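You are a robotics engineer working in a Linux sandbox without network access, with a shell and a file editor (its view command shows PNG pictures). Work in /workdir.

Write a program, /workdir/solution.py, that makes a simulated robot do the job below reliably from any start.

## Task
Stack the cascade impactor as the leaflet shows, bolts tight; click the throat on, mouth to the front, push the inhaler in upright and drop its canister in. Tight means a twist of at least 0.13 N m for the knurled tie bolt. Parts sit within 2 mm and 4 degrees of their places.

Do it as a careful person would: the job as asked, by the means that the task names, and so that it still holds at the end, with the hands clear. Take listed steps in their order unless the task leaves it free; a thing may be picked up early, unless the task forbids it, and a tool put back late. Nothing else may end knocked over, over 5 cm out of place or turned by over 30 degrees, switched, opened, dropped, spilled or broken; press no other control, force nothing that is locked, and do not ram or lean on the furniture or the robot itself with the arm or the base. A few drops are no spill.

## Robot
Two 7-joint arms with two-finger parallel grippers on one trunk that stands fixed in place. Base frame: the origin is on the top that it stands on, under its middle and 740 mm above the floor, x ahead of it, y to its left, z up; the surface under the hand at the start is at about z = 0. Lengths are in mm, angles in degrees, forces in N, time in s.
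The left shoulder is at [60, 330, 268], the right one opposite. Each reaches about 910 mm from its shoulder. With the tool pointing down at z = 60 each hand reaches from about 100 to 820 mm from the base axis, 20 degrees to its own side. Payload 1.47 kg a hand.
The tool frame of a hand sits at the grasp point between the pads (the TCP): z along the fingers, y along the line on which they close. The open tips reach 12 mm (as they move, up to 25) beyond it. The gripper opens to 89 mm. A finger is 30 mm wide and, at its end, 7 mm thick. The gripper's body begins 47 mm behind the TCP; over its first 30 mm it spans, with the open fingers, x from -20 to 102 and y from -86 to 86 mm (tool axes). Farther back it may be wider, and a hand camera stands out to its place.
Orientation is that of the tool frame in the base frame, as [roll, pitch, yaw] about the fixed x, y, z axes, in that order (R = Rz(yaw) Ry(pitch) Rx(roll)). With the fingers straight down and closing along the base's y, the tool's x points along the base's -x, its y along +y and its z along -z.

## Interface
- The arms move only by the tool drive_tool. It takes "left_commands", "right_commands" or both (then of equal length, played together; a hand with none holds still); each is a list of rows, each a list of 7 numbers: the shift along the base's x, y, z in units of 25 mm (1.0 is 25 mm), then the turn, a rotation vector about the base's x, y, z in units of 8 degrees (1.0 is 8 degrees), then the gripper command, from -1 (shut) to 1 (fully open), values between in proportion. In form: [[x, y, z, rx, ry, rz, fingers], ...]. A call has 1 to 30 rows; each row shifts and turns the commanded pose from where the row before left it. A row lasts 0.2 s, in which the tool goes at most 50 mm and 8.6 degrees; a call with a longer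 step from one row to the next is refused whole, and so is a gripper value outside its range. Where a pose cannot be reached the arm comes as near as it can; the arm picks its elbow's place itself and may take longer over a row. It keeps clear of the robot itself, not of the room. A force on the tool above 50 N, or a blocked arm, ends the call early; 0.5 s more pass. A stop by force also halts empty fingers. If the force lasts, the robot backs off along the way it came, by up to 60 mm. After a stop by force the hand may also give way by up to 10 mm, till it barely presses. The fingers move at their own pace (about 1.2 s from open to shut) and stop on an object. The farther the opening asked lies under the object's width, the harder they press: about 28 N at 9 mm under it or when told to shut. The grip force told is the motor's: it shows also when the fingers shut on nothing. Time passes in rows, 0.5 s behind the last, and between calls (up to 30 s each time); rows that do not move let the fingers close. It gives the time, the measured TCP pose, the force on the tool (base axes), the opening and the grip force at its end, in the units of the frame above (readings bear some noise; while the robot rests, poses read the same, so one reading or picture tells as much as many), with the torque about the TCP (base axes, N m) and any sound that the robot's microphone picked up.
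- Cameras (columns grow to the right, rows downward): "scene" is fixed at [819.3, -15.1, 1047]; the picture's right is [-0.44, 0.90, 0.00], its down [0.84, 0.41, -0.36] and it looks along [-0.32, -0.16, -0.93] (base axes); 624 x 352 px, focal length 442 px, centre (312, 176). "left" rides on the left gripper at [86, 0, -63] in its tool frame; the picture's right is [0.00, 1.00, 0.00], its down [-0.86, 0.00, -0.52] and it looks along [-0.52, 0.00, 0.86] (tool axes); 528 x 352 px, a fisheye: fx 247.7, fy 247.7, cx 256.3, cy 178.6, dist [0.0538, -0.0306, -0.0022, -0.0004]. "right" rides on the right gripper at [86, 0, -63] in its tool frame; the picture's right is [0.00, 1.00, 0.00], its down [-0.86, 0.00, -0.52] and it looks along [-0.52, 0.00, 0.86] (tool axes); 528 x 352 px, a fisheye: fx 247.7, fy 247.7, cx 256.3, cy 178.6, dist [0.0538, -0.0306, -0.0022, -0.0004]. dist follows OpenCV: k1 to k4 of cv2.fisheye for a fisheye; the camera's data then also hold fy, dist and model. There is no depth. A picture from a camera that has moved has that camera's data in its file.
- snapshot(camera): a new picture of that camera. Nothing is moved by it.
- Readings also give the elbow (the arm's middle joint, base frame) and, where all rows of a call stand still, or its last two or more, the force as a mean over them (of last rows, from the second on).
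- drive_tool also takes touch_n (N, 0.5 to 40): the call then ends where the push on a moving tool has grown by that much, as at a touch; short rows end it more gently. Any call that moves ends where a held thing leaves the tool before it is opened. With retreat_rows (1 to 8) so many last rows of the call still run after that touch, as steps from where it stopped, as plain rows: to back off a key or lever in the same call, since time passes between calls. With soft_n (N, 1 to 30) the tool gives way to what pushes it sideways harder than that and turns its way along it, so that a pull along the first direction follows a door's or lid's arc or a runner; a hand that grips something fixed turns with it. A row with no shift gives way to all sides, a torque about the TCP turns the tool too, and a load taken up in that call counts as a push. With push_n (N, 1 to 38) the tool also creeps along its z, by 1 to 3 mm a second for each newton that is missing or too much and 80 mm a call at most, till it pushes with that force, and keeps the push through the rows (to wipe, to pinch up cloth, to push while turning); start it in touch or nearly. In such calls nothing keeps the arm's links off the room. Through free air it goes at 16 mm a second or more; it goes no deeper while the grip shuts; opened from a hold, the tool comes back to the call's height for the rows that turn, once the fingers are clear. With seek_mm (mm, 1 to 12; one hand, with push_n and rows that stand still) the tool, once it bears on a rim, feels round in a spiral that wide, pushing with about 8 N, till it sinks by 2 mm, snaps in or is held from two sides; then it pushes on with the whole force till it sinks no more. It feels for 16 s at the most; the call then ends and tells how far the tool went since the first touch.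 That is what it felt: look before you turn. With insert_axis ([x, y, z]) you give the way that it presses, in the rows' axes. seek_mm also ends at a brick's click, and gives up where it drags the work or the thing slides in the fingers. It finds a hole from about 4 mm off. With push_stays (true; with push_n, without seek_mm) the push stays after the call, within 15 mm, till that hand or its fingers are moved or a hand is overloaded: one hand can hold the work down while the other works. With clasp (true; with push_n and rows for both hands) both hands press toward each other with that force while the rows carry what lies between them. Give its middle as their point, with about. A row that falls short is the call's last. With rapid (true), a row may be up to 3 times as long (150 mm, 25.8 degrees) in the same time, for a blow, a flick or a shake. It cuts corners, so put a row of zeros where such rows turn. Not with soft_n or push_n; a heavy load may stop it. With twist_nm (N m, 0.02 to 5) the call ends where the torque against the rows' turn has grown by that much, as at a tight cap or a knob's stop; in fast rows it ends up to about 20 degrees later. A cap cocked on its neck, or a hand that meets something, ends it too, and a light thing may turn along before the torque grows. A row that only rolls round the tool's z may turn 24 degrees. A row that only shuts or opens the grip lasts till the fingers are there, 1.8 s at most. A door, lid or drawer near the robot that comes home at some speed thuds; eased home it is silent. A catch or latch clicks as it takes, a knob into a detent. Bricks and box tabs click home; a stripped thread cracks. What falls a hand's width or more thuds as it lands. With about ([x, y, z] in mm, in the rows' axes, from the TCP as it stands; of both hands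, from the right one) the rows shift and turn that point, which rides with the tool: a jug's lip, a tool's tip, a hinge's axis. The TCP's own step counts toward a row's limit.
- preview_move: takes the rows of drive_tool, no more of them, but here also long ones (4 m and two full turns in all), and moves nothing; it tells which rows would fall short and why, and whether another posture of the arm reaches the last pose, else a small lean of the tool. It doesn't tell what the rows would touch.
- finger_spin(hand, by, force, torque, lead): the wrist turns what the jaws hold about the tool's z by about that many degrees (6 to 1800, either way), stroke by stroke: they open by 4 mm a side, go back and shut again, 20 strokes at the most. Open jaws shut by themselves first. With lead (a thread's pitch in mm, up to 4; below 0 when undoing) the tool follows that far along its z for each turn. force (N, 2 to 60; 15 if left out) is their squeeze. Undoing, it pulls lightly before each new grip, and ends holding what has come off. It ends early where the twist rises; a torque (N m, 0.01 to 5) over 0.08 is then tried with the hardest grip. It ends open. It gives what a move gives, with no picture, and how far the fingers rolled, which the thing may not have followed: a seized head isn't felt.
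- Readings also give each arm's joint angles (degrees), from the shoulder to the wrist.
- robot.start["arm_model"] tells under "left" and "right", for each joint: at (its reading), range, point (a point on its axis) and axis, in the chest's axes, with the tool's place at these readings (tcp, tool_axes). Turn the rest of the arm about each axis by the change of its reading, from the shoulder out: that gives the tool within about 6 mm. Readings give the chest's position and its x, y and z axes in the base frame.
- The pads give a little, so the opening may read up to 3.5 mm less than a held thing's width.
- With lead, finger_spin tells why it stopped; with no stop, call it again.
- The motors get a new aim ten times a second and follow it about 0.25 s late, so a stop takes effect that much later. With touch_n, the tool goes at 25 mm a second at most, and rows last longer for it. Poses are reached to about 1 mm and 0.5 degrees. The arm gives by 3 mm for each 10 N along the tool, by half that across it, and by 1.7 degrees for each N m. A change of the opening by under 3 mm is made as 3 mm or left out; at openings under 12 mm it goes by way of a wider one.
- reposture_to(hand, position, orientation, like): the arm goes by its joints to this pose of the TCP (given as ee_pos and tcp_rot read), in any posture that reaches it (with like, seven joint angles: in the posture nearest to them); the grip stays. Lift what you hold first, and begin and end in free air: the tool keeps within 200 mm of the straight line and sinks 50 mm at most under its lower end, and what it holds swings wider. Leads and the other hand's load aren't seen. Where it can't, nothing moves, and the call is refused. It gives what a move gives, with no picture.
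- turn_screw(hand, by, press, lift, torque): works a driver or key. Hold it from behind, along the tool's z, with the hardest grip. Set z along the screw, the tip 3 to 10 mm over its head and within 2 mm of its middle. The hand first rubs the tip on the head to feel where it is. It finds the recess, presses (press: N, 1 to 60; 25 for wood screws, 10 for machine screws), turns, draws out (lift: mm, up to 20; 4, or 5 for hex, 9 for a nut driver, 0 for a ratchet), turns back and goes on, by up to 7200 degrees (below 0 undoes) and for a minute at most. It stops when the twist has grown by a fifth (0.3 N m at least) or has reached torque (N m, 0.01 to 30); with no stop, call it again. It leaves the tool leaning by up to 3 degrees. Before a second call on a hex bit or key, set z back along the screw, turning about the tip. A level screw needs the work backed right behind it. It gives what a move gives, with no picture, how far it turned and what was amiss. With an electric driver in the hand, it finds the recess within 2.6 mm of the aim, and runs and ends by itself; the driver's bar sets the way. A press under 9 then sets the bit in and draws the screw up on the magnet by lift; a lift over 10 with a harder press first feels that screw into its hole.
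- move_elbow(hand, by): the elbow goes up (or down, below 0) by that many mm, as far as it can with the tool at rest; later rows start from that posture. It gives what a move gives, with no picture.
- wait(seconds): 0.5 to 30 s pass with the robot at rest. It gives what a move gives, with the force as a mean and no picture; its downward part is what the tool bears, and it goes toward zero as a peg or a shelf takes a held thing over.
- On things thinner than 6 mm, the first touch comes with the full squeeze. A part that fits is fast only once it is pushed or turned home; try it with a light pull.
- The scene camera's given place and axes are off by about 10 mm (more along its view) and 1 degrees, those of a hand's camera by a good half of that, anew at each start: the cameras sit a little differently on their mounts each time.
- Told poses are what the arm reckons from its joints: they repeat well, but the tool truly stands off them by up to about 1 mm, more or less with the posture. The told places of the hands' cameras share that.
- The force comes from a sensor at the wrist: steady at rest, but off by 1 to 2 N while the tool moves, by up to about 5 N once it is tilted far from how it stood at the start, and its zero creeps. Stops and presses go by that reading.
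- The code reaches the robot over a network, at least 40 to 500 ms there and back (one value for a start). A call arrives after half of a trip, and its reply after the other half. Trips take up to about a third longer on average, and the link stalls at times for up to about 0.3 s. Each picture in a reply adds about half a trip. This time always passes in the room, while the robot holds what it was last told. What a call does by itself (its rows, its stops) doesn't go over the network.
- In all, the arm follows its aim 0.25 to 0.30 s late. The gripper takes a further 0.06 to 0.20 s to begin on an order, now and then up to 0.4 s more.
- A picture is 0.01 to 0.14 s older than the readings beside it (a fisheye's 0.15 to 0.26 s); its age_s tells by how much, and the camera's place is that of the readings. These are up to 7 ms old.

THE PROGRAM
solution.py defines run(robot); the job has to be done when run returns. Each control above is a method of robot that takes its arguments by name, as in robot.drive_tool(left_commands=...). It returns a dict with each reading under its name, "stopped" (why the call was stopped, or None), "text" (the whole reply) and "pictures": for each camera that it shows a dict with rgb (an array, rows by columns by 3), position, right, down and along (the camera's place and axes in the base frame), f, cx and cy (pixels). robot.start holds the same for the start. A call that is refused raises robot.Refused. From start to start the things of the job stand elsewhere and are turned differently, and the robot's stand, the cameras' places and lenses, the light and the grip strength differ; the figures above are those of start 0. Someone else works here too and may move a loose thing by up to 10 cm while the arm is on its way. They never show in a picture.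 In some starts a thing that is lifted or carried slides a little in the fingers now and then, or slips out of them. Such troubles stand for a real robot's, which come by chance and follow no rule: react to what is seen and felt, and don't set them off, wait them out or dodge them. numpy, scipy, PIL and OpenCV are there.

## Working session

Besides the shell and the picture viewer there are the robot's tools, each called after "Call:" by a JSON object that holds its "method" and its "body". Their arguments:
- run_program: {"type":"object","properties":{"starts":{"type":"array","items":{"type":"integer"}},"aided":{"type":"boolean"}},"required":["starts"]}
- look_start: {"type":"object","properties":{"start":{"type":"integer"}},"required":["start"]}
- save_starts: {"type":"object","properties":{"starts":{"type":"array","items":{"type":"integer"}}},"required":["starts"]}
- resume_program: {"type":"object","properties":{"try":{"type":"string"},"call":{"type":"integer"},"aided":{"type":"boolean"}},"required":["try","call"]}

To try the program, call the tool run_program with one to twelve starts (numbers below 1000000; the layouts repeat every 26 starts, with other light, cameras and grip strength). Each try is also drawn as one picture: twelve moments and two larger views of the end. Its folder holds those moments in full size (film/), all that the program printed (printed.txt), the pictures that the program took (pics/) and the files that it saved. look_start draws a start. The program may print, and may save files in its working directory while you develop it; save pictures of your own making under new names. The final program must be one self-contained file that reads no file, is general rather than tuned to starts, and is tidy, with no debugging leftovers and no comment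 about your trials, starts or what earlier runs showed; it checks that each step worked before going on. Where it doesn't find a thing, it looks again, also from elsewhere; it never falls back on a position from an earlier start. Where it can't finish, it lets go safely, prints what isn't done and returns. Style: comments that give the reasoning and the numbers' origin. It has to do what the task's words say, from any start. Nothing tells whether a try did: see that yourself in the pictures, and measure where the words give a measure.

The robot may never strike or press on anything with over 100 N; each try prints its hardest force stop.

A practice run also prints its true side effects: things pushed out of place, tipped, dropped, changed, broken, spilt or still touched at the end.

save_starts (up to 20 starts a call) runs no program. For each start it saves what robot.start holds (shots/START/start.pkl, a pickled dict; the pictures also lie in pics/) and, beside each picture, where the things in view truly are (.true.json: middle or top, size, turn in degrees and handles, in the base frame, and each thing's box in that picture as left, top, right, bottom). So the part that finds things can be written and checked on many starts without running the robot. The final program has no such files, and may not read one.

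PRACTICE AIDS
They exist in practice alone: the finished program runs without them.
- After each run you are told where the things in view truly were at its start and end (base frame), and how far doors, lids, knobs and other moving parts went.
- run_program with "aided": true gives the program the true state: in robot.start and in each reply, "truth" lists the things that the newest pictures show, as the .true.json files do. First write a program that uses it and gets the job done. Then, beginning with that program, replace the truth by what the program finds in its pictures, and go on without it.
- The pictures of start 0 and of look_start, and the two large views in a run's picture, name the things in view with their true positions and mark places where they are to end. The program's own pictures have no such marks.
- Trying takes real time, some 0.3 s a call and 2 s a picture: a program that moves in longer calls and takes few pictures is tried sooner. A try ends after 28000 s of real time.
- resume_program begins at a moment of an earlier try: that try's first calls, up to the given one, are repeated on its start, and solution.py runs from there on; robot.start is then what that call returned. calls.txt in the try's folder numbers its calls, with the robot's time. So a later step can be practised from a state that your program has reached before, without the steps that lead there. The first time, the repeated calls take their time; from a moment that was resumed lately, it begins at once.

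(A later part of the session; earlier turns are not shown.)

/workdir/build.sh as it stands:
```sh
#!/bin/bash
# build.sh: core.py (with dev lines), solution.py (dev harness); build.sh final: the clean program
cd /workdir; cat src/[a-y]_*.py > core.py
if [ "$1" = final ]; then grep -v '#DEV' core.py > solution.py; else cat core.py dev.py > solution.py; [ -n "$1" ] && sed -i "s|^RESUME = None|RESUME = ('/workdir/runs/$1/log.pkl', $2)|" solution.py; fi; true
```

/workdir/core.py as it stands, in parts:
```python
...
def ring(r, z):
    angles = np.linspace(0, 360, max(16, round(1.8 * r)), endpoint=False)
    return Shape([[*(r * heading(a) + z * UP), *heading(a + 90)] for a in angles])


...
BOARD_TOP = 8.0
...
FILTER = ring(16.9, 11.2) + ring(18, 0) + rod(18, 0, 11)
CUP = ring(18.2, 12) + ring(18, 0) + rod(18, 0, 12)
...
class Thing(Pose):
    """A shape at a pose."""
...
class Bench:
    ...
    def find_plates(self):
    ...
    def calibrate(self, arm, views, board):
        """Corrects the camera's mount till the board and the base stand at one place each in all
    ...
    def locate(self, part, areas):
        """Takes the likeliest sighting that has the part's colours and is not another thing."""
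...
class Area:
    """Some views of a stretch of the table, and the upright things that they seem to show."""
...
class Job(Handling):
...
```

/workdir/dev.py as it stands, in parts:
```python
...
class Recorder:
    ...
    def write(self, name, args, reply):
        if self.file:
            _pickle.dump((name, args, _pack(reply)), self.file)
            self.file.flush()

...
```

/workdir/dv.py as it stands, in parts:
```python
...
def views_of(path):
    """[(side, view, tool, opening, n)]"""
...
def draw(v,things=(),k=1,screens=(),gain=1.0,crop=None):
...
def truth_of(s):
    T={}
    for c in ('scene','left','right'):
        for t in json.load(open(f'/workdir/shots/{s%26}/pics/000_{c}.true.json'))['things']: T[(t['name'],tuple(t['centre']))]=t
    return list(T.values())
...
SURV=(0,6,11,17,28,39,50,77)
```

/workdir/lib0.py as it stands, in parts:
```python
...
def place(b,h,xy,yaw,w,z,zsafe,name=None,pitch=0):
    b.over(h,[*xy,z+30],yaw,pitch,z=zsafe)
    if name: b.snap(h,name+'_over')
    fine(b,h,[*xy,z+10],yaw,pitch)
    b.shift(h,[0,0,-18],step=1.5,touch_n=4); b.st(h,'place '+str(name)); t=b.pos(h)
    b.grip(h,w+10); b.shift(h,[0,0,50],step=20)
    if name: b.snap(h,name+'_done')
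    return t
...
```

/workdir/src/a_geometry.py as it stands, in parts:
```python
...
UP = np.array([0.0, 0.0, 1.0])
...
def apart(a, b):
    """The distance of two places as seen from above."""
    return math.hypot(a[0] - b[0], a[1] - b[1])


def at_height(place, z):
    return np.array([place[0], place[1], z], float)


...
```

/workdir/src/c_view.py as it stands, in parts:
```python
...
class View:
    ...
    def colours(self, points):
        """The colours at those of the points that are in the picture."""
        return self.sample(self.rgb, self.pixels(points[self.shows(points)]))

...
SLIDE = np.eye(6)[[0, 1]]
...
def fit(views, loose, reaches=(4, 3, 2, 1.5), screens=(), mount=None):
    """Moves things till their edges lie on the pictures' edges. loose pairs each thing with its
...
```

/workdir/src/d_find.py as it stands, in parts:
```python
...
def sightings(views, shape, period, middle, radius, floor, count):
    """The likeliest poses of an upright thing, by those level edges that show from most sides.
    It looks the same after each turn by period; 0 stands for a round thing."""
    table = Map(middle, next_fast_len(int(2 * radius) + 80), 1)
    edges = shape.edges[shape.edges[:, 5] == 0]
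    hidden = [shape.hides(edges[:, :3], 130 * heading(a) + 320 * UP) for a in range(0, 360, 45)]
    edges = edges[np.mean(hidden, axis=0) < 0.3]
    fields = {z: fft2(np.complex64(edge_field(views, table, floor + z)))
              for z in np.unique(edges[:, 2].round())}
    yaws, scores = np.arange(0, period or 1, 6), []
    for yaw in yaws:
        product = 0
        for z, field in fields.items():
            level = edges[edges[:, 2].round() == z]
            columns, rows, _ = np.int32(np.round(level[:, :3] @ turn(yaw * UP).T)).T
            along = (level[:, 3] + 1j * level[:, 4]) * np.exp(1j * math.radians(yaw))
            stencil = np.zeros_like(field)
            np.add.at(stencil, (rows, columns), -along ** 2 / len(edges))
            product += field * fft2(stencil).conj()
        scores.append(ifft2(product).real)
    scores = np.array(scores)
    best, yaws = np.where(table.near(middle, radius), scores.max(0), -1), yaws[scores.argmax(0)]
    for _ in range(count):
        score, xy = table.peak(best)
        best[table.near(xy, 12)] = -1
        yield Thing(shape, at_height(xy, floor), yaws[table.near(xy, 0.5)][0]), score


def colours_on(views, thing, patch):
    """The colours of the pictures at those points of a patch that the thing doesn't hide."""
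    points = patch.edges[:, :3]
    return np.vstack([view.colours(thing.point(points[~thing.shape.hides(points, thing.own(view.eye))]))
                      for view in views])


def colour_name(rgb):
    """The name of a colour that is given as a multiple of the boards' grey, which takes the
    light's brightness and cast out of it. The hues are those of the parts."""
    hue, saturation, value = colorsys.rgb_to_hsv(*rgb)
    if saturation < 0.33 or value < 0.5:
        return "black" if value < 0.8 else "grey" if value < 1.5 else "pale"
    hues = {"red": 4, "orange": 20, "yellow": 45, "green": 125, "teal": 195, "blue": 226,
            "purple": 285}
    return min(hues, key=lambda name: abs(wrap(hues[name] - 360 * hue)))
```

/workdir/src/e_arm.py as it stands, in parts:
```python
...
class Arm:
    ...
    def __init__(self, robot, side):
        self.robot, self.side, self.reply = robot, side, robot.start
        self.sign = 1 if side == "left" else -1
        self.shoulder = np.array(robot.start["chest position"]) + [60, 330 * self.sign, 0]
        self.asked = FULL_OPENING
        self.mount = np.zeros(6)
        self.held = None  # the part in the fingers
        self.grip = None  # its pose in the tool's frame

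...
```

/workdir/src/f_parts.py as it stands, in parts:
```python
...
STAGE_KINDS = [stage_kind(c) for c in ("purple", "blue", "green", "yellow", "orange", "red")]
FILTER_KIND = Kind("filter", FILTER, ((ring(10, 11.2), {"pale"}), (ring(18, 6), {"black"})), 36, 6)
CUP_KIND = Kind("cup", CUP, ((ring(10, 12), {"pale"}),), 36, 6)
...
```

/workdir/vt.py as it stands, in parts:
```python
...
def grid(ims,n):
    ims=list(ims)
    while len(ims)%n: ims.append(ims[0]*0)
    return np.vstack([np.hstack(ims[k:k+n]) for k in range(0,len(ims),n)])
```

```bash
cd /workdir && cat src/h_job.py dev.py dv.py t10.py
```

```text
# ---------------------------------------------------------------------------
# Taking a part and bringing it to its seat
# ---------------------------------------------------------------------------

class Handling(Bench):
    def awkwardness(self, arm, tool, part, lift):
        """What it costs to have the tool there, and higher by lift: crowding by other things,
        a nearly straight arm, and a wrist near the end of its roll."""
        spare = min(arm.spare_reach(tool), arm.spare_reach(tool.shifted(lift * UP)))
        roll = abs(arm.roll(tool))
        if spare < 14 or roll > 165:
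            return math.inf
        points = tool.point(underside(part.kind.width + 12))
        near = [thing for thing in self.things(without=part) + [self.trunk]
                if apart(thing.place, tool.place) < 220]
        gaps = np.concatenate([[8]] + [thing.shape.gaps(thing.own(points)) for thing in near])
        return np.sum(np.maximum(8 - gaps, 0) ** 2) + (max(45 - spare, 0) / 10) ** 2 + (roll / 110) ** 4

    def plan(self, part, seat):
        """Chooses the arm, the grasp and the part's spin in its seat, as upright as may be."""
        seat.spin = 0
        home = seat.pose(length(seat.way))
        height = max(self.clear_height(part.place, home.place, part), home.place[2])
        spins = range(0, 360, part.kind.period or 15)
        best = (math.inf,)
        for lean in (0, 6, -6, 12, -12, 18, -18, 24, -24):
            for arm in self.arms:
                toll = (lean / 6) ** 2 + (0 if arm is part.finder else 6)
                if toll >= best[0]:
                    continue
                there = {}
                for twist in part.kind.twists:
                    grasp = part.grasp(twist, lean)
                    here = toll + self.awkwardness(arm, part @ grasp, part, height - part.place[2])
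                    for spin in spins if here < best[0] else ():
                        yaw = (twist + spin) % 360
                        if yaw not in there:
                            tool = seat.pose() @ Pose(np.zeros(3), turn(spin * UP)) @ grasp
                            out = seat.pose(length(seat.way)) @ Pose(np.zeros(3), turn(spin * UP)) @ grasp
                            there[yaw] = self.awkwardness(arm, tool, part, 0) + max(
                                0 if arm.spare_reach(out.shifted((height - home.place[2]) * UP)) > 14 else math.inf, 0)
                        if here + there[yaw] < best[0]:
                            best = (here + there[yaw], arm, grasp, spin)
                            info = (lean, twist, here, there[yaw])  #DEV
        if best[0] > 400:
            raise Trouble(f"neither hand can take the {part.kind.name} to its place")
        _, arm, grasp, seat.spin = best
        trace("plan", part.kind.name, arm.side, info, seat.spin, height)  #DEV
        return arm, grasp

    def confirm(self, arm, part):
        """Whether a new picture shows the part where it is thought to be; refines its pose."""
        views, before = [arm.look()], part.place
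        screens = self.things(without=part)
        fit(views, [(part, part.freedoms)], (6, 4, 2, 1.5), screens)
        trace("   confirm", part.place - before, part.yaw, agreement(views, part, screens), self.has_colours(arm, views, part, part.kind))  #DEV
        return agreement(views, part, screens) > 0.55 and self.has_colours(arm, views, part, part.kind)

    def take(self, part, seat):
        """Grips the part; looks for it anew where it is not, or no longer, at its place."""
        for _ in range(6):
            if not part.found:
                self.search(part)
            arm, grasp = self.plan(part, seat)
            self.use(arm).asked = part.kind.width + 14
            over = part.shape.top - part.kind.tips
            hover = (part @ grasp).shifted(max(over + 25, 75 - part.place[2] - part.kind.tips) * UP)
            arm.travel(hover, self.clear_height(arm.tool.place, part.place) + 25)
            part.found = self.confirm(arm, part)
            if not part.found:
                continue
            arm.go((part @ grasp).shifted((over + 10) * UP), within=0.8)
            if not arm.move(part @ grasp, pace=5, touch_n=6):
                arm.set_opening(0)
                trace("   gripped", arm.opening, float(arm.reading("grip_force")), arm.tool.place - (part @ grasp).place)  #DEV
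                if abs(arm.opening - part.kind.width) < 2 and self.confirm(arm, part):
                    arm.held, arm.grip = part, arm.tool.inverse @ part
                    trace("   grip", arm.grip.place - grasp.inverse.place)  #DEV
                    return arm
                arm.set_opening(part.kind.width + 14)
            arm.rise(hover.place[2], pace=15)
        raise Trouble(f"the {part.kind.name} could not be gripped")

    def carry(self, arm, seat):
        part = arm.held
        hover = seat.pose(length(seat.way))
        height = self.clear_height(part.place, hover.place, part)
        if part.shape is SLEEVED_BOLT:
            self.sleeves.append(Thing(SLEEVE, part.place))
            part.shape = BOLT
            arm.shift((SLEEVE.top + 8) * UP, pace=10)
        arm.travel(hover @ arm.grip.inverse, height + arm.tool.place[2] - part.place[2])

    def see_stack(self, arm, view):
        """Refines the pose of the stack; the fittings go along. Returns whether it is borne out."""
        before, screens = self.stack.inverse, self.fittings + ([arm.held] if arm.held else [])
        fit([view], [(self.stack, SLIDE_AND_TURN)], (6, 4, 2, 1.5), screens)
        for fitting in self.fittings:
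            fitting.put(self.stack @ before @ fitting)
        trace("   stack", self.stack.place[:2], self.stack.yaw, agreement([view], self.stack, screens))  #DEV
        return agreement([view], self.stack, screens) > 0.5

    def see_load(self, arm, view):
        """Measures how the part lies in the fingers now."""
        part, tool = arm.held, arm.tool
        free = Thing(part.shape, part.place)  #DEV
        free.put(part)  #DEV
        fit([view], [(free, np.array([[*tool.axes[:, k], 0, 0, 0] for k in range(3)] + [[0, 0, 0, *tool.axes[:, 1]]]))], (6, 4, 2, 1.5))  #DEV
        before = arm.grip  #DEV
        fit([view], [(part, part.freedoms)], (3, 2, 1.5))
        arm.grip = tool.inverse @ part
        trace("   load", arm.grip.place - before.place, turn_between(before.axes, arm.grip.axes), agreement([view], part), "free", (tool.inverse @ free).place - before.place, turn_between(before.axes, (tool.inverse @ free).axes)[1], agreement([view], free))  #DEV

    def line_up(self, arm, seat, out):
        """Brings the part to `out` mm before its seat. One picture shows both, so the errors of
        the camera's place fall out."""
        for _ in range(4):
            view = arm.look()
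            self.see_load(arm, view)
            if not self.see_stack(arm, view):
                raise Trouble("the stack is not where it was")
            if seat.host is not self.stack:
                self.see_fitting(view, seat.host, [arm.held])
            hover = seat.pose(length(seat.way)) @ arm.grip.inverse
            if length(hover.place - arm.tool.place) < 3:
                arm.go(seat.pose(out) @ arm.grip.inverse, within=0.5, pace=10)
                return
            arm.go(hover, within=1)
        raise Trouble(f"the {arm.held.kind.name} could not be lined up")

    def see_fitting(self, view, part, screens=()):
        freedoms = part.freedoms
        if part is self.inhaler:  # it sags in the throat, and its yaw is hidden
            freedoms = np.vstack([SLIDE, [0, 0, 0, *part.axes[:, 1]]])
        screens = [*screens, *(thing for thing in (self.stack, *self.fittings) if thing is not part)]
        fit([view], [(part, freedoms)], (4, 3, 2, 1.5), screens)
        trace("   fitting", part.kind.name, self.stack.own(part.place), turn_between(self.stack.axes, part.axes) @ self.stack.axes, agreement([view], part, screens))  #DEV
        return agreement([view], part, screens) > 0.5

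    def short_of(self, seat, part):
        """How many mm the part still has to go."""
        return float((seat.host.own(part.place) - seat.place) @ seat.way / length(seat.way))

    def feel_home(self, arm, seat, pace, force, beyond=3.0, **options):
        """Moves the part along its way till it touches. Returns how far it then is from home."""
        part = arm.held
        way = seat.pose(0).place - seat.pose(1).place
        arm.shift(way * (self.short_of(seat, part) + beyond), pace, touch_n=force, **options)
        trace("   felt", seat.host.own(part.place) - seat.place, arm.reading("force"))  #DEV
        return self.short_of(seat, part)

    def install(self, part, seat, insert):
        """Takes a part to its seat, has `insert` put it in, lets go and checks by a picture."""
        for _ in range(4):
            try:
                arm = self.take(part, seat)
                self.carry(arm, seat)
                self.seat_part(arm, seat, insert)
            except Lost:
                print(f"The {part.kind.name} slipped out of the fingers.")
                part.found = False
                continue
            arm.let_go(10)
            arm.shift((part.shape.top - part.kind.tips + 25) * UP, pace=15)
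            view = arm.look()
            self.see_stack(arm, view)
            if self.see_fitting(view, part) and apart(part.place, seat.pose().place) < 2:
                self.loose.remove(part)
                return
        raise Trouble(f"the {part.kind.name} is not in its place")

    def seat_part(self, arm, seat, insert):
        for _ in range(4):
            if insert(arm, seat):
                return
            arm.go(seat.pose(length(seat.way)) @ arm.grip.inverse, pace=10)
        raise Trouble(f"the {arm.held.kind.name} does not go home")


# ---------------------------------------------------------------------------
# The job
# ---------------------------------------------------------------------------

class Job(Handling):
    def steps(self):
        """The leaflet's steps, in its order."""
        yield "find the parts", self.survey
        for number, stage in enumerate(self.stages):
            level = FIRST_LEVEL + number * STAGE_RISE
            yield (f"put the {'cup' if number else 'filter'} under the {stage.kind.name}",
                   lambda: self.stack_up(self.next_cup() if number else self.filter, level))
            yield f"stack the {stage.kind.name}", lambda: self.stack_up(stage, level)
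        yield "put the cone on", lambda: self.stack_up(self.cone, CONE_LEVEL)
        yield "put the bolts in", self.put_bolts_in
        yield "tighten the bolts", self.tighten_bolts
        yield "click the throat on", self.fit_throat
        yield "push the inhaler in", self.fit_inhaler
        yield "drop the canister in", self.fit_canister

    def next_cup(self):
        """The cups are all alike; those by the hand that has just worked come first."""
        return min((cup for cup in self.cups if cup in self.loose), key=lambda cup: cup.place[1])

    def stack_up(self, part, level):
        def insert(arm, seat):
            self.line_up(arm, seat, 8)
            return abs(self.feel_home(arm, seat, 1.5, 4)) < 1.6  # on a rim it stays 3 mm high

        seat = Seat(self.stack, np.array([0, 0, level]), max(22, 60 - level) * UP)
        self.install(part, seat, insert)
        self.stack.shape += part.shape.moved(z=level)

    def put_bolts_in(self):
        def insert(arm, seat):
            self.line_up(arm, seat, ear + 4)
            arm.shift(-14 * UP, 2, touch_n=4)
            if self.short_of(seat, arm.held) > ear - 7:
                return False
            arm.shift((self.short_of(seat, arm.held) - 9) * -UP, 5, touch_n=5)
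            return self.feel_home(arm, seat, 2, 4) < 1.6

        ear = EAR_TOP - BOLT_REST
        for bolt, side in zip(sorted(self.bolts, key=lambda bolt: -length(bolt.place)), (-1, 1)):
            seat = Seat(self.stack, np.array([0, side * POST_Y, BOLT_REST]), (ear + 10) * UP)
            self.install(bolt, seat, insert)
            self.fittings.append(bolt)

    def reach_round(self, bolt):
        """Sets the open fingers round a bolt's head, coming down beside the cone's neck."""
        arm = self.use(max(self.arms, key=lambda arm: -apart(arm.shoulder, self.stack.place)))
        yaw = min((self.stack.yaw + 90, self.stack.yaw - 90),
                  key=lambda yaw: abs(wrap(yaw - arm.outward_yaw(bolt.place))))
        arm.asked = SPIN_OPENING
        arm.travel(Pose(at_height(bolt.place, SPIN_HEIGHT + 30), attitude(yaw)), SPIN_HEIGHT + 30)
        view = arm.look()
        self.see_stack(arm, view)
        self.see_fitting(view, bolt)
        goal = Pose(at_height(bolt.place, SPIN_HEIGHT), attitude(yaw))
        arm.go(goal.shifted(18 * UP), within=0.6)
        if arm.move(goal, pace=5, touch_n=5):
            raise Trouble("the fingers do not get round a bolt's head")
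        return arm

    def wind_back(self, arm, bolt):
        """Opens, and rolls anticlockwise to where the wrist has room for a stroke."""
        arm.asked = SPIN_OPENING
        angle = 135 - arm.roll_now()
        count = math.ceil(abs(angle) / 22.5)
        way = at_height(bolt.place, SPIN_HEIGHT) - arm.tool.place
        arm.drive([np.zeros(6)] + [[0, 0, 0, 0, 0, angle / count]] * count + [[*way, 0, 0, 0]])

    def leave(self, arm):
        arm.set_opening(SPIN_OPENING)
        arm.shift(30 * UP, pace=15)

    def run_down(self, bolt):
        arm = self.reach_round(bolt)
        for stroke in range(14):
            self.wind_back(arm, bolt)
            zero = arm.reading("ft_torque")[2]  #DEV
            arm.asked = BOLT_KIND.width - 4.8
            stopped = arm.drive([np.zeros(6)] + [[0, 0, 0, 0, 0, -22.5]] * 12, twist_nm=0.12)
            trace("   stroke", stroke, arm.roll_now(), arm.reading("ft_torque")[2] - zero, arm.reading("force"), arm.opening, float(arm.reading("grip_force")), arm.tool.place - at_height(bolt.place, SPIN_HEIGHT))  #DEV
            if stopped and stroke > 5:
                self.leave(arm)
                bolt.place[2] = BOLT_REST - 6
                return
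        raise Trouble("a bolt does not seat")

    def tighten(self, bolt, wanted):
        arm = self.reach_round(bolt)
        self.wind_back(arm, bolt)
        zero = arm.reading("ft_torque")[2]
        arm.set_opening(0)
        twists = []
        for _ in range(17):
            arm.drive([[0, 0, 0, 0, 0, -5]] * 3 + [np.zeros(6)])
            twists.append(arm.reading("ft_torque")[2] - zero)
            if min(twists[-2:]) > wanted and len(twists) > 1:
                break
        trace("   twists", np.array(twists), arm.reading("force"), float(arm.reading("grip_force")))  #DEV
        self.leave(arm)
        return np.mean(twists[-2:])

    def tighten_bolts(self):
        for bolt in self.bolts:
            self.run_down(bolt)
        for bolt in self.bolts:
            self.tighten(bolt, 0.09)
        for bolt in self.bolts:
            if self.tighten(bolt, 0.17) < 0.13:
                print("A bolt is not tight.")

    def fit_throat(self):
        def insert(arm, seat):
            self.line_up(arm, seat, 20)
            if self.feel_home(arm, seat, 2, 4) > 3:
                return False
            for force in (10, 18, 23, 28):
                arm.stand(8, push_n=force, soft_n=2)
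                trace("   pushed", force, self.short_of(seat, arm.held), arm.reading("force"))  #DEV
                if "snap" in str(arm.reply.get("heard")):
                    return True
            return False

        self.install(self.throat, Seat(self.stack, np.array([0, 0, THROAT_LEVEL]), 26 * UP), insert)
        self.fittings.append(self.throat)

    def fit_inhaler(self):
        def insert(arm, seat):
            self.line_up(arm, seat, 20)
            return self.feel_home(arm, seat, 1.5, 2, beyond=0.5, soft_n=1) < 1.5

        self.install(self.inhaler, Seat(self.throat, np.array([50.3, 0, 23.9]), [26, 0, 0]), insert)
        self.fittings.append(self.inhaler)

    def fit_canister(self):
        def insert(arm, seat):
            self.line_up(arm, seat, 45)
            return self.feel_home(arm, seat, 2, 3, beyond=-3) < 12

        self.install(self.canister, Seat(self.inhaler, np.array([0, 0, 15.5]), 51 * UP), insert)
        self.fittings.append(self.canister)


CONE_LEVEL = FIRST_LEVEL + 6 * STAGE_RISE
EAR_TOP = CONE_LEVEL + 14
BOLT_REST = 49.0
THROAT_LEVEL = 147.3
SPIN_HEIGHT = 181.3
SPIN_OPENING = 27.5


def run(robot):
    job = Job(robot)
    steps = job.steps()
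    try:
        for name, step in steps:
            trace("STEP", name)  #DEV
            step()
    except (Trouble, robot.Refused) as trouble:
        print(f"Stopped: {trouble}.")
        print("Not done:", "; ".join([name] + [name for name, _ in steps]))
        return
    for arm in job.arms:
        arm.park()
    print("The impactor is assembled.")


# ---- development harness (not part of the final program) ----
import pickle as _pickle, os as _os, time as _time, glob as _glob
np.set_printoptions(precision=2, suppress=True, linewidth=170)


def trace(*a):
    line = " ".join(("%.2f" % x if isinstance(x, float) else str(x)) for x in a)
    line = "[%d %.0f] " % (REC.n, REC.last["clock"]) + line
    if REC.robot is None:
        print(line)
    else:
        with open("trace.txt", "a") as f:
            f.write(line + "\n")


def _pack(reply):
    r = dict(reply)
    r["pictures"] = {c: {**p, "rgb": cv2.imencode(".png", p["rgb"])[1]} for c, p in (reply.get("pictures") or {}).items()}
    return r


def _unpack(reply):
    r = dict(reply)
    r["pictures"] = {c: {**p, "rgb": cv2.imdecode(p["rgb"], cv2.IMREAD_COLOR)} for c, p in reply["pictures"].items()}
    return r


def load_log(path):
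    out = []
    with open(path, "rb") as f:
        while True:
            try:
                out.append(_pickle.load(f))
            except EOFError:
                return out


class EndOfLog(BaseException):
    pass


class Recorder:
    """Logs all calls; plays an earlier log first, if given."""

    def __init__(self, robot, played=None, path="log.pkl"):
        self.robot, self.played, self.n = robot, played or [], 0
        self.Refused = robot.Refused if robot else ValueError
        self.file = open(path, "wb") if path else None
        self.start = _unpack(self.played[0][2]) if played else robot.start
        self.last = self.start
        self.write("start", {}, self.start)

    def write(self, name, args, reply):
        if self.file:
            _pickle.dump((name, args, _pack(reply)), self.file)
            self.file.flush()

    def __getattr__(self, name):
        def call(**args):
            self.n += 1
            if self.n < len(self.played):
                was, old, reply = self.played[self.n]
                if was != name or [k for k in old if "commands" in k] != [k for k in args if "commands" in k]:
                    print("REPLAY DIFFERS at", self.n, was, list(old), name, list(args))
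                    raise EndOfLog()
                reply = _unpack(reply)
            elif self.robot is None:
                raise EndOfLog()
            else:
                reply = getattr(self.robot, name)(**args)
            self.write(name, args, reply)
            self.last = {**self.last, **reply}
            return reply
        return call


_run = run
RESUME = None


def run(robot):
    global REC
    t = _time.time()
    REC = Recorder(robot, load_log(RESUME[0])[:RESUME[1] + 1] if RESUME else None)
    try:
        _run(REC)
    finally:
        print("calls", REC.n, "clock", REC.last["clock"], "real", round(_time.time() - t), "cpu", round(_time.process_time()))
# offline helpers
exec(open('/workdir/core.py').read())

exec(open('/workdir/dev.py').read())
import vt, json, sys, time
def views_of(path):
    """[(side, view, tool, opening, n)]"""
    L=load_log(path); last=_unpack(L[0][2]); M={'left':np.zeros(6),'right':np.zeros(6)}; out=[]
    for n,(name,args,r) in enumerate(L):
        r=_unpack(r); last={**last,**r}
        if name=='snapshot' and args['camera']!='scene':
            s=args['camera']; v=View(r['pictures'][s],M[s])
            v.tool=Pose(last[s+'_ee_pos'],Rotation.from_euler('xyz',last[s+'_tcp_rot'],degrees=True).as_matrix()); v.opening=last[s+'_opening']
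            v.mask_gripper(v.tool,v.opening); v.side=s; v.n=n; out.append(v)
    return _unpack(L[0][2]),out
def draw(v,things=(),k=1,screens=(),gain=1.0,crop=None):
    im=cv2.resize(np.clip(v.rgb[:,:,::-1]*gain,0,255).astype('u1'),None,fx=k,fy=k,interpolation=cv2.INTER_CUBIC)
    for t in things:
        P,_=t.edges_for(v,screens)
        for q in v.pixels(P): cv2.circle(im,(int((q[0]+.5)*k),int((q[1]+.5)*k)),0 if k<3 else 1,(255,0,255),-1)
    if crop is not None:
        c=v.pixels(np.array(crop[0],float))*k; w,h=crop[1:]
        im=cv2.getRectSubPix(im,(w,h),(float(c[0]),float(c[1])))
    return im
def truth_of(s):
    T={}
    for c in ('scene','left','right'):
        for t in json.load(open(f'/workdir/shots/{s%26}/pics/000_{c}.true.json'))['things']: T[(t['name'],tuple(t['centre']))]=t
    return list(T.values())
def true_base(s):
    b=[t for t in truth_of(s) if 'base' in t['name']][0]
    return Thing(BASE,at_height(np.array(b['centre'])+11*heading(b['yaw']-90),0),b['yaw']-90)
SURV=(0,6,11,17,28,39,50,77)
exec(open('dv.py').read())
class FakeRobot: pass
LOG=[]
def trace(*a):
    if a[0]=='located': LOG.append(a)
    elif a[0]=='calibrated': print(a[1],a[2].round(1),a[3],(a[4]-tb.place)[:2].round(1),round(wrap(a[5]-tb.yaw),1))
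for s in SURV:
    tb=true_base(s); LOG.clear()
    st,V=views_of(f'runs/018_start{s}/log.pkl'); r=FakeRobot(); r.start=st; J=Job(r)
    print(s,'grain %.2f %.2f'%(V[0].grain,V[5].grain))
    J.find_plates(); J.boards.sort(key=lambda b:-b.place[1]); areas=[]; t0=time.time()
    for arm,board,W in zip(J.arms,J.boards,(V[:5],V[5:])):
        for v in W: v.mount=arm.mount
        J.calibrate(arm,W,board); areas.append(Area(J,arm,W[:3],board.place,180,[BOARD_TOP]))
    for p in J.loose:
        if not J.locate(p,areas): print('MISSING',p.kind.name)
    o={}
    for _,n,pl,yaw,sc,ag in LOG: o.setdefault(n.split()[-1],[]).append((sc,ag))
    err=max(min(apart(t['centre'],p.place) for t in truth_of(s)) for p in J.stages+J.cups+[J.filter,J.cone,J.canister])
    print('  ',' '.join('%s %.2f/%.2f'%(k[:4],*np.min(v,0)) for k,v in o.items()),'err %.1f'%err,[round(wrap(p.yaw-J.boards[0].yaw,p.kind.period),1) for p in (J.cone,J.throat,J.inhaler)],'%.1fs'%(time.time()-t0))
```

```bash
cd /workdir && python3 - <<'E'
import re
p='src/d_find.py'; s=open(p).read()
s=s.replace("""    edges = shape.edges[shape.edges[:, 5] == 0]
""","""    edges = shape.edges[(shape.edges[:, 5] == 0) & (shape.edges[:, 2] > shape.top - 40)]
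""")
open(p,'w').write(s)
E
./build.sh; cat t11.py; python3 t10.py
```

```text
exec(open('dv.py').read())
class FakeRobot: pass
def trace(*a): print(*[('%.2f'%x if isinstance(x,float) else x) for x in a])
st,V=views_of(f'runs/018_start39/log.pkl'); r=FakeRobot(); r.start=st; J=Job(r)
J.find_plates(); J.boards.sort(key=lambda b:-b.place[1])
for arm,board,W in zip(J.arms,J.boards,(V[:5],V[5:])):
    for v in W: v.mount=arm.mount
    J.calibrate(arm,W,board)
cv2.imwrite('v/a.png',vt.grid([draw(v,[board,J.stack],1) for v in W]+[draw(W[3],[J.stack],3,crop=(J.stack.place,528,352))],3))
print([ (round(agreement([v],board),2),round(agreement([v],J.stack),2)) for v in W])
0 grain 0.09 0.10
left [-5.7  3.7  1.5 -0.5 -0.4 -0.1] [0.81 0.81 0.82 0.81 0.81 0.81 0.81] [-0.1  0.8] 0.1
right [  5.6  -0.1 -10.6   0.4   0.3   0.3] [0.85 0.85 0.85 0.85 0.85 0.85 0.85] [0.7 0. ] -0.2
   stag 0.87/0.88 cone 0.74/0.80 thro 0.85/0.87 inha 0.81/0.87 bolt 0.82/0.91 cani 0.98/0.81 filt 0.99/0.89 cup 0.96/0.89 err 1.4 [0.1, 0.3, -0.7] 10.6s
6 grain 0.21 0.16
left [ 2.8 -3.1 -4.4 -0.2 -0.4  0.5] [0.79 0.79 0.79 0.79 0.79 0.79 0.79] [0.3 0.8] -0.5
right [  3.1  -2.6 -11.2  -0.6  -0.5   0.4] [0.85 0.85 0.85 0.85 0.85 0.85 0.85] [-0.2  1. ] -0.5
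MISSING bolt
   stag 0.88/0.85 cone 0.82/0.85 thro 0.83/0.89 inha 0.81/0.88 bolt 0.79/0.91 cani 0.97/0.88 filt 0.98/0.83 cup 0.96/0.83 err 1.5 [-0.1, -0.3, 0.4] 10.3s
11 grain 0.14 0.20
left [-2.8  1.7 -7.9 -0.7  0.7  0.2] [0.78 0.78 0.78 0.78 0.78 0.78 0.78] [0.4 0.4] 0.1
right [-0.  -1.2 -1.3  0.1 -0.3 -0.1] [0.75 0.75 0.75 0.75 0.75 0.75 0.75] [-0.1  0.3] 0.3
MISSING bolt
   stag 0.88/0.85 cone 0.82/0.85 thro 0.85/0.90 inha 0.80/0.92 bolt 0.76/0.93 cani 0.96/0.89 filt 0.99/0.88 cup 0.96/0.84 err 1.4 [-0.0, -0.1, 0.0] 9.8s
17 grain 0.07 0.10
left [ 6.1 -3.8  9.4  0.4  0.2 -0. ] [0.77 0.77 0.77 0.77 0.77 0.77 0.77] [-0.7  0.1] 0.4
right [-2.9  2.4  5.5 -0.1  0.8 -0.3] [0.8 0.8 0.8 0.8 0.8 0.8 0.8] [ 0.6 -1. ] 0.3
MISSING bolt
   stag 0.89/0.84 cone 0.82/0.84 thro 0.87/0.85 inha 0.83/0.83 bolt 0.72/0.82 cani 0.97/0.81 filt 0.99/0.78 cup 0.96/0.79 err 2.4 [0.1, 0.8, 0.3] 10.0s
28 grain 0.08 0.16
left [ 3.2 -3.6  2.2  0.1  0.  -0.2] [0.85 0.85 0.85 0.85 0.86 0.85 0.85] [-0.2  0.2] -0.2
right [-3.8  0.7 -4.5  0.2 -0.7 -0. ] [0.75 0.75 0.75 0.75 0.75 0.75 0.75] [-0.   0.2] -0.2
   stag 0.88/0.88 cone 0.78/0.90 thro 0.83/0.85 inha 0.84/0.92 bolt 0.75/0.93 cani 0.98/0.88 filt 0.98/0.96 cup 0.97/0.76 err 1.1 [-0.1, 1.0, -1.5] 9.7s
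39 grain 0.09 0.22
left [-1.8 -1.1  9.  -0.4 -0.1  0.2] [0.77 0.78 0.77 0.77 0.78 0.77 0.78] [1.9 0.4] 0.2
right [ 1.2 -9.8 -9.6 -0.4  0.1  0.2] [0.77 0.77 0.77 0.77 0.77 0.77 0.77] [ 0.6 -0.8] 0.1
   stag 0.87/0.89 cone 0.72/0.85 thro 0.83/0.85 inha 0.83/0.86 bolt 0.78/0.88 cani 0.97/0.86 filt 0.99/0.88 cup 0.96/0.86 err 2.4 [0.1, 0.9, -1.8] 9.8s
50 grain 0.10 0.19
left [4.9 1.7 3.5 0.1 0.6 0.1] [0.78 0.77 0.78 0.78 0.77 0.77 0.77] [ 0.2 -0.6] 0.3
right [ 0.2  7.3 -4.6 -0.1 -0.1  0.2] [0.76 0.76 0.76 0.76 0.76 0.76 0.76] [ 0.5 -0.7] 0.2
   stag 0.86/0.73 cone 0.75/0.81 thro 0.80/0.84 inha 0.82/0.82 bolt 0.78/0.86 cani 0.94/0.73 filt 0.98/0.78 cup 0.96/0.59 err 1.4 [0.0, 1.0, -0.4] 9.3s
77 grain 0.20 0.15
left [ 3.4  0.4 -8.2 -0.2 -0.4  0.1] [0.71 0.71 0.71 0.71 0.71 0.71 0.71] [-0.2 -0.1] -0.4
right [-2.8 -1.2 -5.7  0.   0.3 -0.4] [0.86 0.86 0.85 0.86 0.86 0.85 0.86] [-0.3 -0.3] -0.1
MISSING filter
   stag 0.83/0.84 cone 0.71/0.77 thro 0.72/0.78 inha 0.77/0.75 bolt 0.73/0.77 cani 0.96/0.74 cup 0.93/0.64 err 471.8 [0.0, -0.2, -1.2] 9.4s
```

```bash
cd /workdir && cat > t12.py <<'E'
exec(open('dv.py').read())
class FakeRobot: pass
def trace(*a): pass
ims=[]
for s in SURV:
    st,V=views_of(f'runs/018_start{s}/log.pkl'); r=FakeRobot(); r.start=st; J=Job(r)
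    J.find_plates(); J.boards.sort(key=lambda b:-b.place[1]); areas=[]
    for arm,board,W in zip(J.arms,J.boards,(V[:5],V[5:])):
        for v in W: v.mount=arm.mount
        J.calibrate(arm,W,board); areas.append(Area(J,arm,W[:3],board.place,180,[BOARD_TOP]))
    T=[t for t in truth_of(s) if 'filter' in t['name'] or 'cup' in t['name'] or 'plate' in t['name']]
    for t in T:
        a=min(areas,key=lambda a:apart(a.middle,t['centre']))
        th=Thing(FILTER if 'filter' in t['name'] else CUP,at_height(t['centre'],8)); fit(a.views,[(th,SLIDE)])
        c=colours_on(a.views,th,ring(18,6))/a.arm.grey; c2=colours_on(a.views,th,ring(10,11.2))/a.arm.grey
        print(s,t['name'][:12],len(c),np.percentile(c,20,0),np.median(c,0),np.median(c2,0),colour_name(np.percentile(c,20,0)))
        if 'filter' in t['name'] or t is T[0] or t is T[-1]:
          if s in (0,39,50,77): ims+= [draw(v,[],4,crop=(th.place+5*UP,220,200)) for v in a.views]
cv2.imwrite('v/a.png',vt.grid(ims,6))
E
python3 t12.py | grep -i -e filt -e '^77' -e '^50'
```

```text
0 black filter 49 [0.33 0.28 0.18] [0.55 0.47 0.35] [4.34 3.85 3.39] black
6 black filter 49 [0.3  0.25 0.14] [0.53 0.47 0.34] [4.55 4.06 3.65] black
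11 black filter 49 [0.24 0.16 0.08] [0.62 0.5  0.36] [4.66 4.08 3.76] black
17 black filter 48 [0.5  0.42 0.27] [0.76 0.67 0.52] [3.34 3.32 3.36] black
28 black filter 49 [0.24 0.16 0.04] [0.43 0.35 0.21] [4.33 3.84 3.39] black
39 black filter 50 [0.24 0.18 0.07] [0.58 0.49 0.35] [4.28 3.79 3.34] black
50 black filter 49 [0.47 0.4  0.31] [0.6  0.54 0.45] [3.85 3.62 3.24] black
50 collection c 47 [1.09 0.99 0.82] [1.19 1.09 1.  ] [nan nan nan] grey
50 collection c 47 [1.1  1.01 0.89] [1.41 1.28 1.17] [nan nan nan] grey
50 collection c 50 [1.33 1.25 1.16] [1.81 1.72 1.7 ] [nan nan nan] grey
50 collection c 46 [1.19 1.13 1.02] [1.73 1.64 1.51] [nan nan nan] grey
50 collection c 48 [1.23 1.16 1.02] [1.73 1.66 1.52] [nan nan nan] grey
77 black filter 50 [0.6  0.51 0.31] [1.01 0.91 0.82] [4.26 3.81 3.38] yellow
77 collection c 50 [1.   0.91 0.83] [1.81 1.68 1.52] [nan nan nan] grey
77 collection c 50 [0.94 0.86 0.73] [1.18 1.07 0.93] [nan nan nan] grey
77 collection c 48 [0.99 0.92 0.81] [1.12 1.05 0.94] [nan nan nan] grey
77 collection c 48 [1.11 1.01 0.89] [1.27 1.17 1.02] [nan nan nan] grey
77 collection c 49 [1.   0.94 0.85] [1.27 1.16 0.96] [nan nan nan] grey
numpy/_core/fromnumeric.py:3860: RuntimeWarning: Mean of empty slice.
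  return _methods._mean(a, axis=axis, dtype=dtype,
numpy/_core/_methods.py:136: RuntimeWarning: invalid value encountered in divide
  ret = um.true_divide(
```

View /workdir/v/a.png

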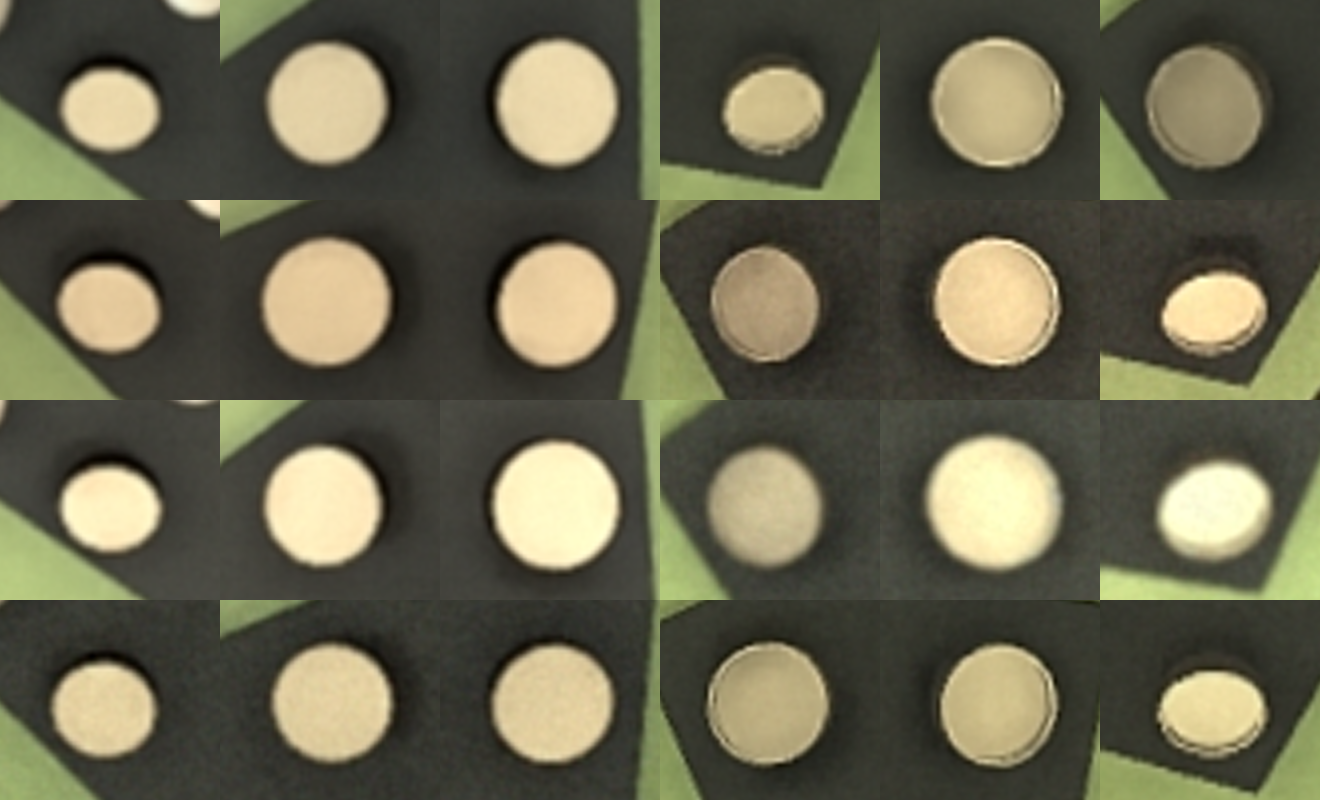

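```bash
cd /workdir && cat > t12.py <<'E'
exec(open('dv.py').read())
class FakeRobot: pass
def trace(*a): pass
R={}
for s in SURV:
    st,V=views_of(f'runs/018_start{s}/log.pkl'); r=FakeRobot(); r.start=st; J=Job(r)
    J.find_plates(); J.boards.sort(key=lambda b:-b.place[1]); areas=[]
    for arm,board,W in zip(J.arms,J.boards,(V[:5],V[5:])):
        for v in W: v.mount=arm.mount
        J.calibrate(arm,W,board); areas.append(Area(J,arm,W[:3],board.place,180,[BOARD_TOP]))
    for p in J.loose:
        if p is J.filter or p in J.cups: continue
        if J.locate(p,areas):
            a=[a for a in areas if a.arm is p.finder][0]
            c=np.percentile(colours_on(a.views,p,p.kind.colours[0][0]),20,0)/a.arm.grey
            R.setdefault(p.kind.name,[]).append([c.max(),c.max()-c.min(),colorsys.rgb_to_hsv(*c)[1]])
    T=[t for t in truth_of(s) if 'filter' in t['name'] or 'cup' in t['name']]
    for t in T:
        a=min(areas,key=lambda a:apart(a.middle,t['centre']))
        th=Thing(FILTER if 'filter' in t['name'] else CUP,at_height(t['centre'],8)); fit(a.views,[(th,SLIDE)])
        for z in (2.5,4,6):
            c=np.percentile(colours_on(a.views,th,ring(18,z)),20,0)/a.arm.grey
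            R.setdefault(t['name'][:8]+str(z),[]).append([c.max(),c.max()-c.min(),colorsys.rgb_to_hsv(*c)[1]])
for k,v in R.items(): print(k,np.min(v,0),np.max(v,0))
E
python3 t12.py
```

```text
purple stage [1.01 0.49 0.45] [1.18 0.65 0.64]
blue stage [1.28 0.66 0.52] [1.39 0.85 0.63]
green stage [1.02 0.55 0.51] [1.19 0.65 0.64]
yellow stage [1.82 1.4  0.74] [2.15 1.67 0.82]
orange stage [1.79 1.44 0.79] [1.99 1.68 0.87]
red stage [1.55 1.17 0.72] [1.65 1.29 0.8 ]
cone [2.45 0.59 0.16] [4.19 0.71 0.25]
throat [2.83 2.22 0.75] [3.55 2.76 0.8 ]
inhaler [1.09 0.7  0.59] [1.63 1.05 0.64]
bolt [0.7  0.13 0.16] [1.03 0.32 0.33]
canister [2.59 0.43 0.15] [3.52 0.74 0.23]
black fi2.5 [0.35 0.07 0.16] [0.58 0.18 0.34]
black fi4 [0.27 0.12 0.27] [0.52 0.2  0.62]
black fi6 [0.24 0.15 0.34] [0.6  0.29 0.82]
collecti2.5 [0.77 0.07 0.07] [1.07 0.19 0.2 ]
collecti4 [0.81 0.09 0.1 ] [1.11 0.23 0.24]
collecti6 [0.85 0.14 0.13] [1.33 0.31 0.28]
```

```bash
cd /workdir && python3 - <<'E'
p='src/d_find.py'; s=open(p).read()
s=s.replace("""    if saturation < 0.33 or value < 0.5:
        return "black" if value < 0.8 else "grey" if value < 1.5 else "pale"
""","""    if saturation < 0.38 or value < 0.75:
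        return "black" if value < 0.68 else "grey" if value < 1.5 else "pale"
""")
open(p,'w').write(s)
p='src/f_parts.py'; s=open(p).read()
s=s.replace("(ring(18, 6), {\"black\"})","(ring(18, 4), {\"black\"})")
open(p,'w').write(s)
p='src/e_arm.py'; s=open(p).read()
s=s.replace("""        self.mount = np.zeros(6)
""","""        self.mount = np.zeros(6)
        self.grey = None  # the boards' colour as this camera gives it
""")
open(p,'w').write(s)
E
./build.sh; python3 t10.py | grep -e MISS -e err; ls runs | tail -5; ls shots/0 shots/0/pics
```

```text
   stag 0.87/0.88 cone 0.74/0.80 thro 0.85/0.87 inha 0.81/0.87 bolt 0.82/0.91 cani 0.98/0.81 filt 0.99/0.89 cup 0.96/0.89 err 1.4 [0.1, 0.3, -0.7] 12.1s
MISSING bolt
   stag 0.88/0.85 cone 0.82/0.85 thro 0.83/0.89 inha 0.81/0.88 bolt 0.79/0.91 cani 0.97/0.88 filt 0.98/0.83 cup 0.96/0.83 err 1.5 [-0.1, -0.3, 0.4] 10.8s
MISSING bolt
   stag 0.88/0.85 cone 0.82/0.85 thro 0.85/0.90 inha 0.80/0.92 bolt 0.76/0.93 cani 0.96/0.89 filt 0.99/0.88 cup 0.96/0.84 err 1.4 [-0.0, -0.1, 0.0] 12.5s
MISSING bolt
   stag 0.89/0.84 cone 0.82/0.84 thro 0.87/0.85 inha 0.83/0.83 bolt 0.72/0.82 cani 0.97/0.81 filt 0.99/0.78 cup 0.96/0.79 err 2.4 [0.1, 0.8, 0.3] 10.6s
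   stag 0.88/0.88 cone 0.78/0.90 thro 0.83/0.85 inha 0.84/0.92 bolt 0.75/0.93 cani 0.98/0.88 filt 0.98/0.96 cup 0.97/0.76 err 1.1 [-0.1, 1.0, -1.5] 10.7s
   stag 0.87/0.89 cone 0.72/0.85 thro 0.83/0.85 inha 0.83/0.86 bolt 0.78/0.88 cani 0.97/0.86 filt 0.99/0.88 cup 0.96/0.86 err 2.4 [0.1, 0.9, -1.8] 13.2s
   stag 0.86/0.73 cone 0.75/0.81 thro 0.80/0.84 inha 0.82/0.82 bolt 0.78/0.86 cani 0.94/0.73 filt 0.98/0.78 cup 0.96/0.59 err 1.4 [0.0, 1.0, -0.4] 10.0s
   stag 0.83/0.84 cone 0.71/0.77 thro 0.72/0.78 inha 0.77/0.75 bolt 0.73/0.77 cani 0.96/0.74 filt 0.98/0.69 cup 0.93/0.64 err 1.3 [0.0, -0.2, -1.2] 11.2s
018_start28
018_start39
018_start50
018_start6
018_start77
shots/0:
pics
start.pkl

shots/0/pics:
000_left.json
000_left.png
000_left.true.json
000_right.json
000_right.png
000_right.true.json
000_scene.json
000_scene.png
000_scene.true.json
```

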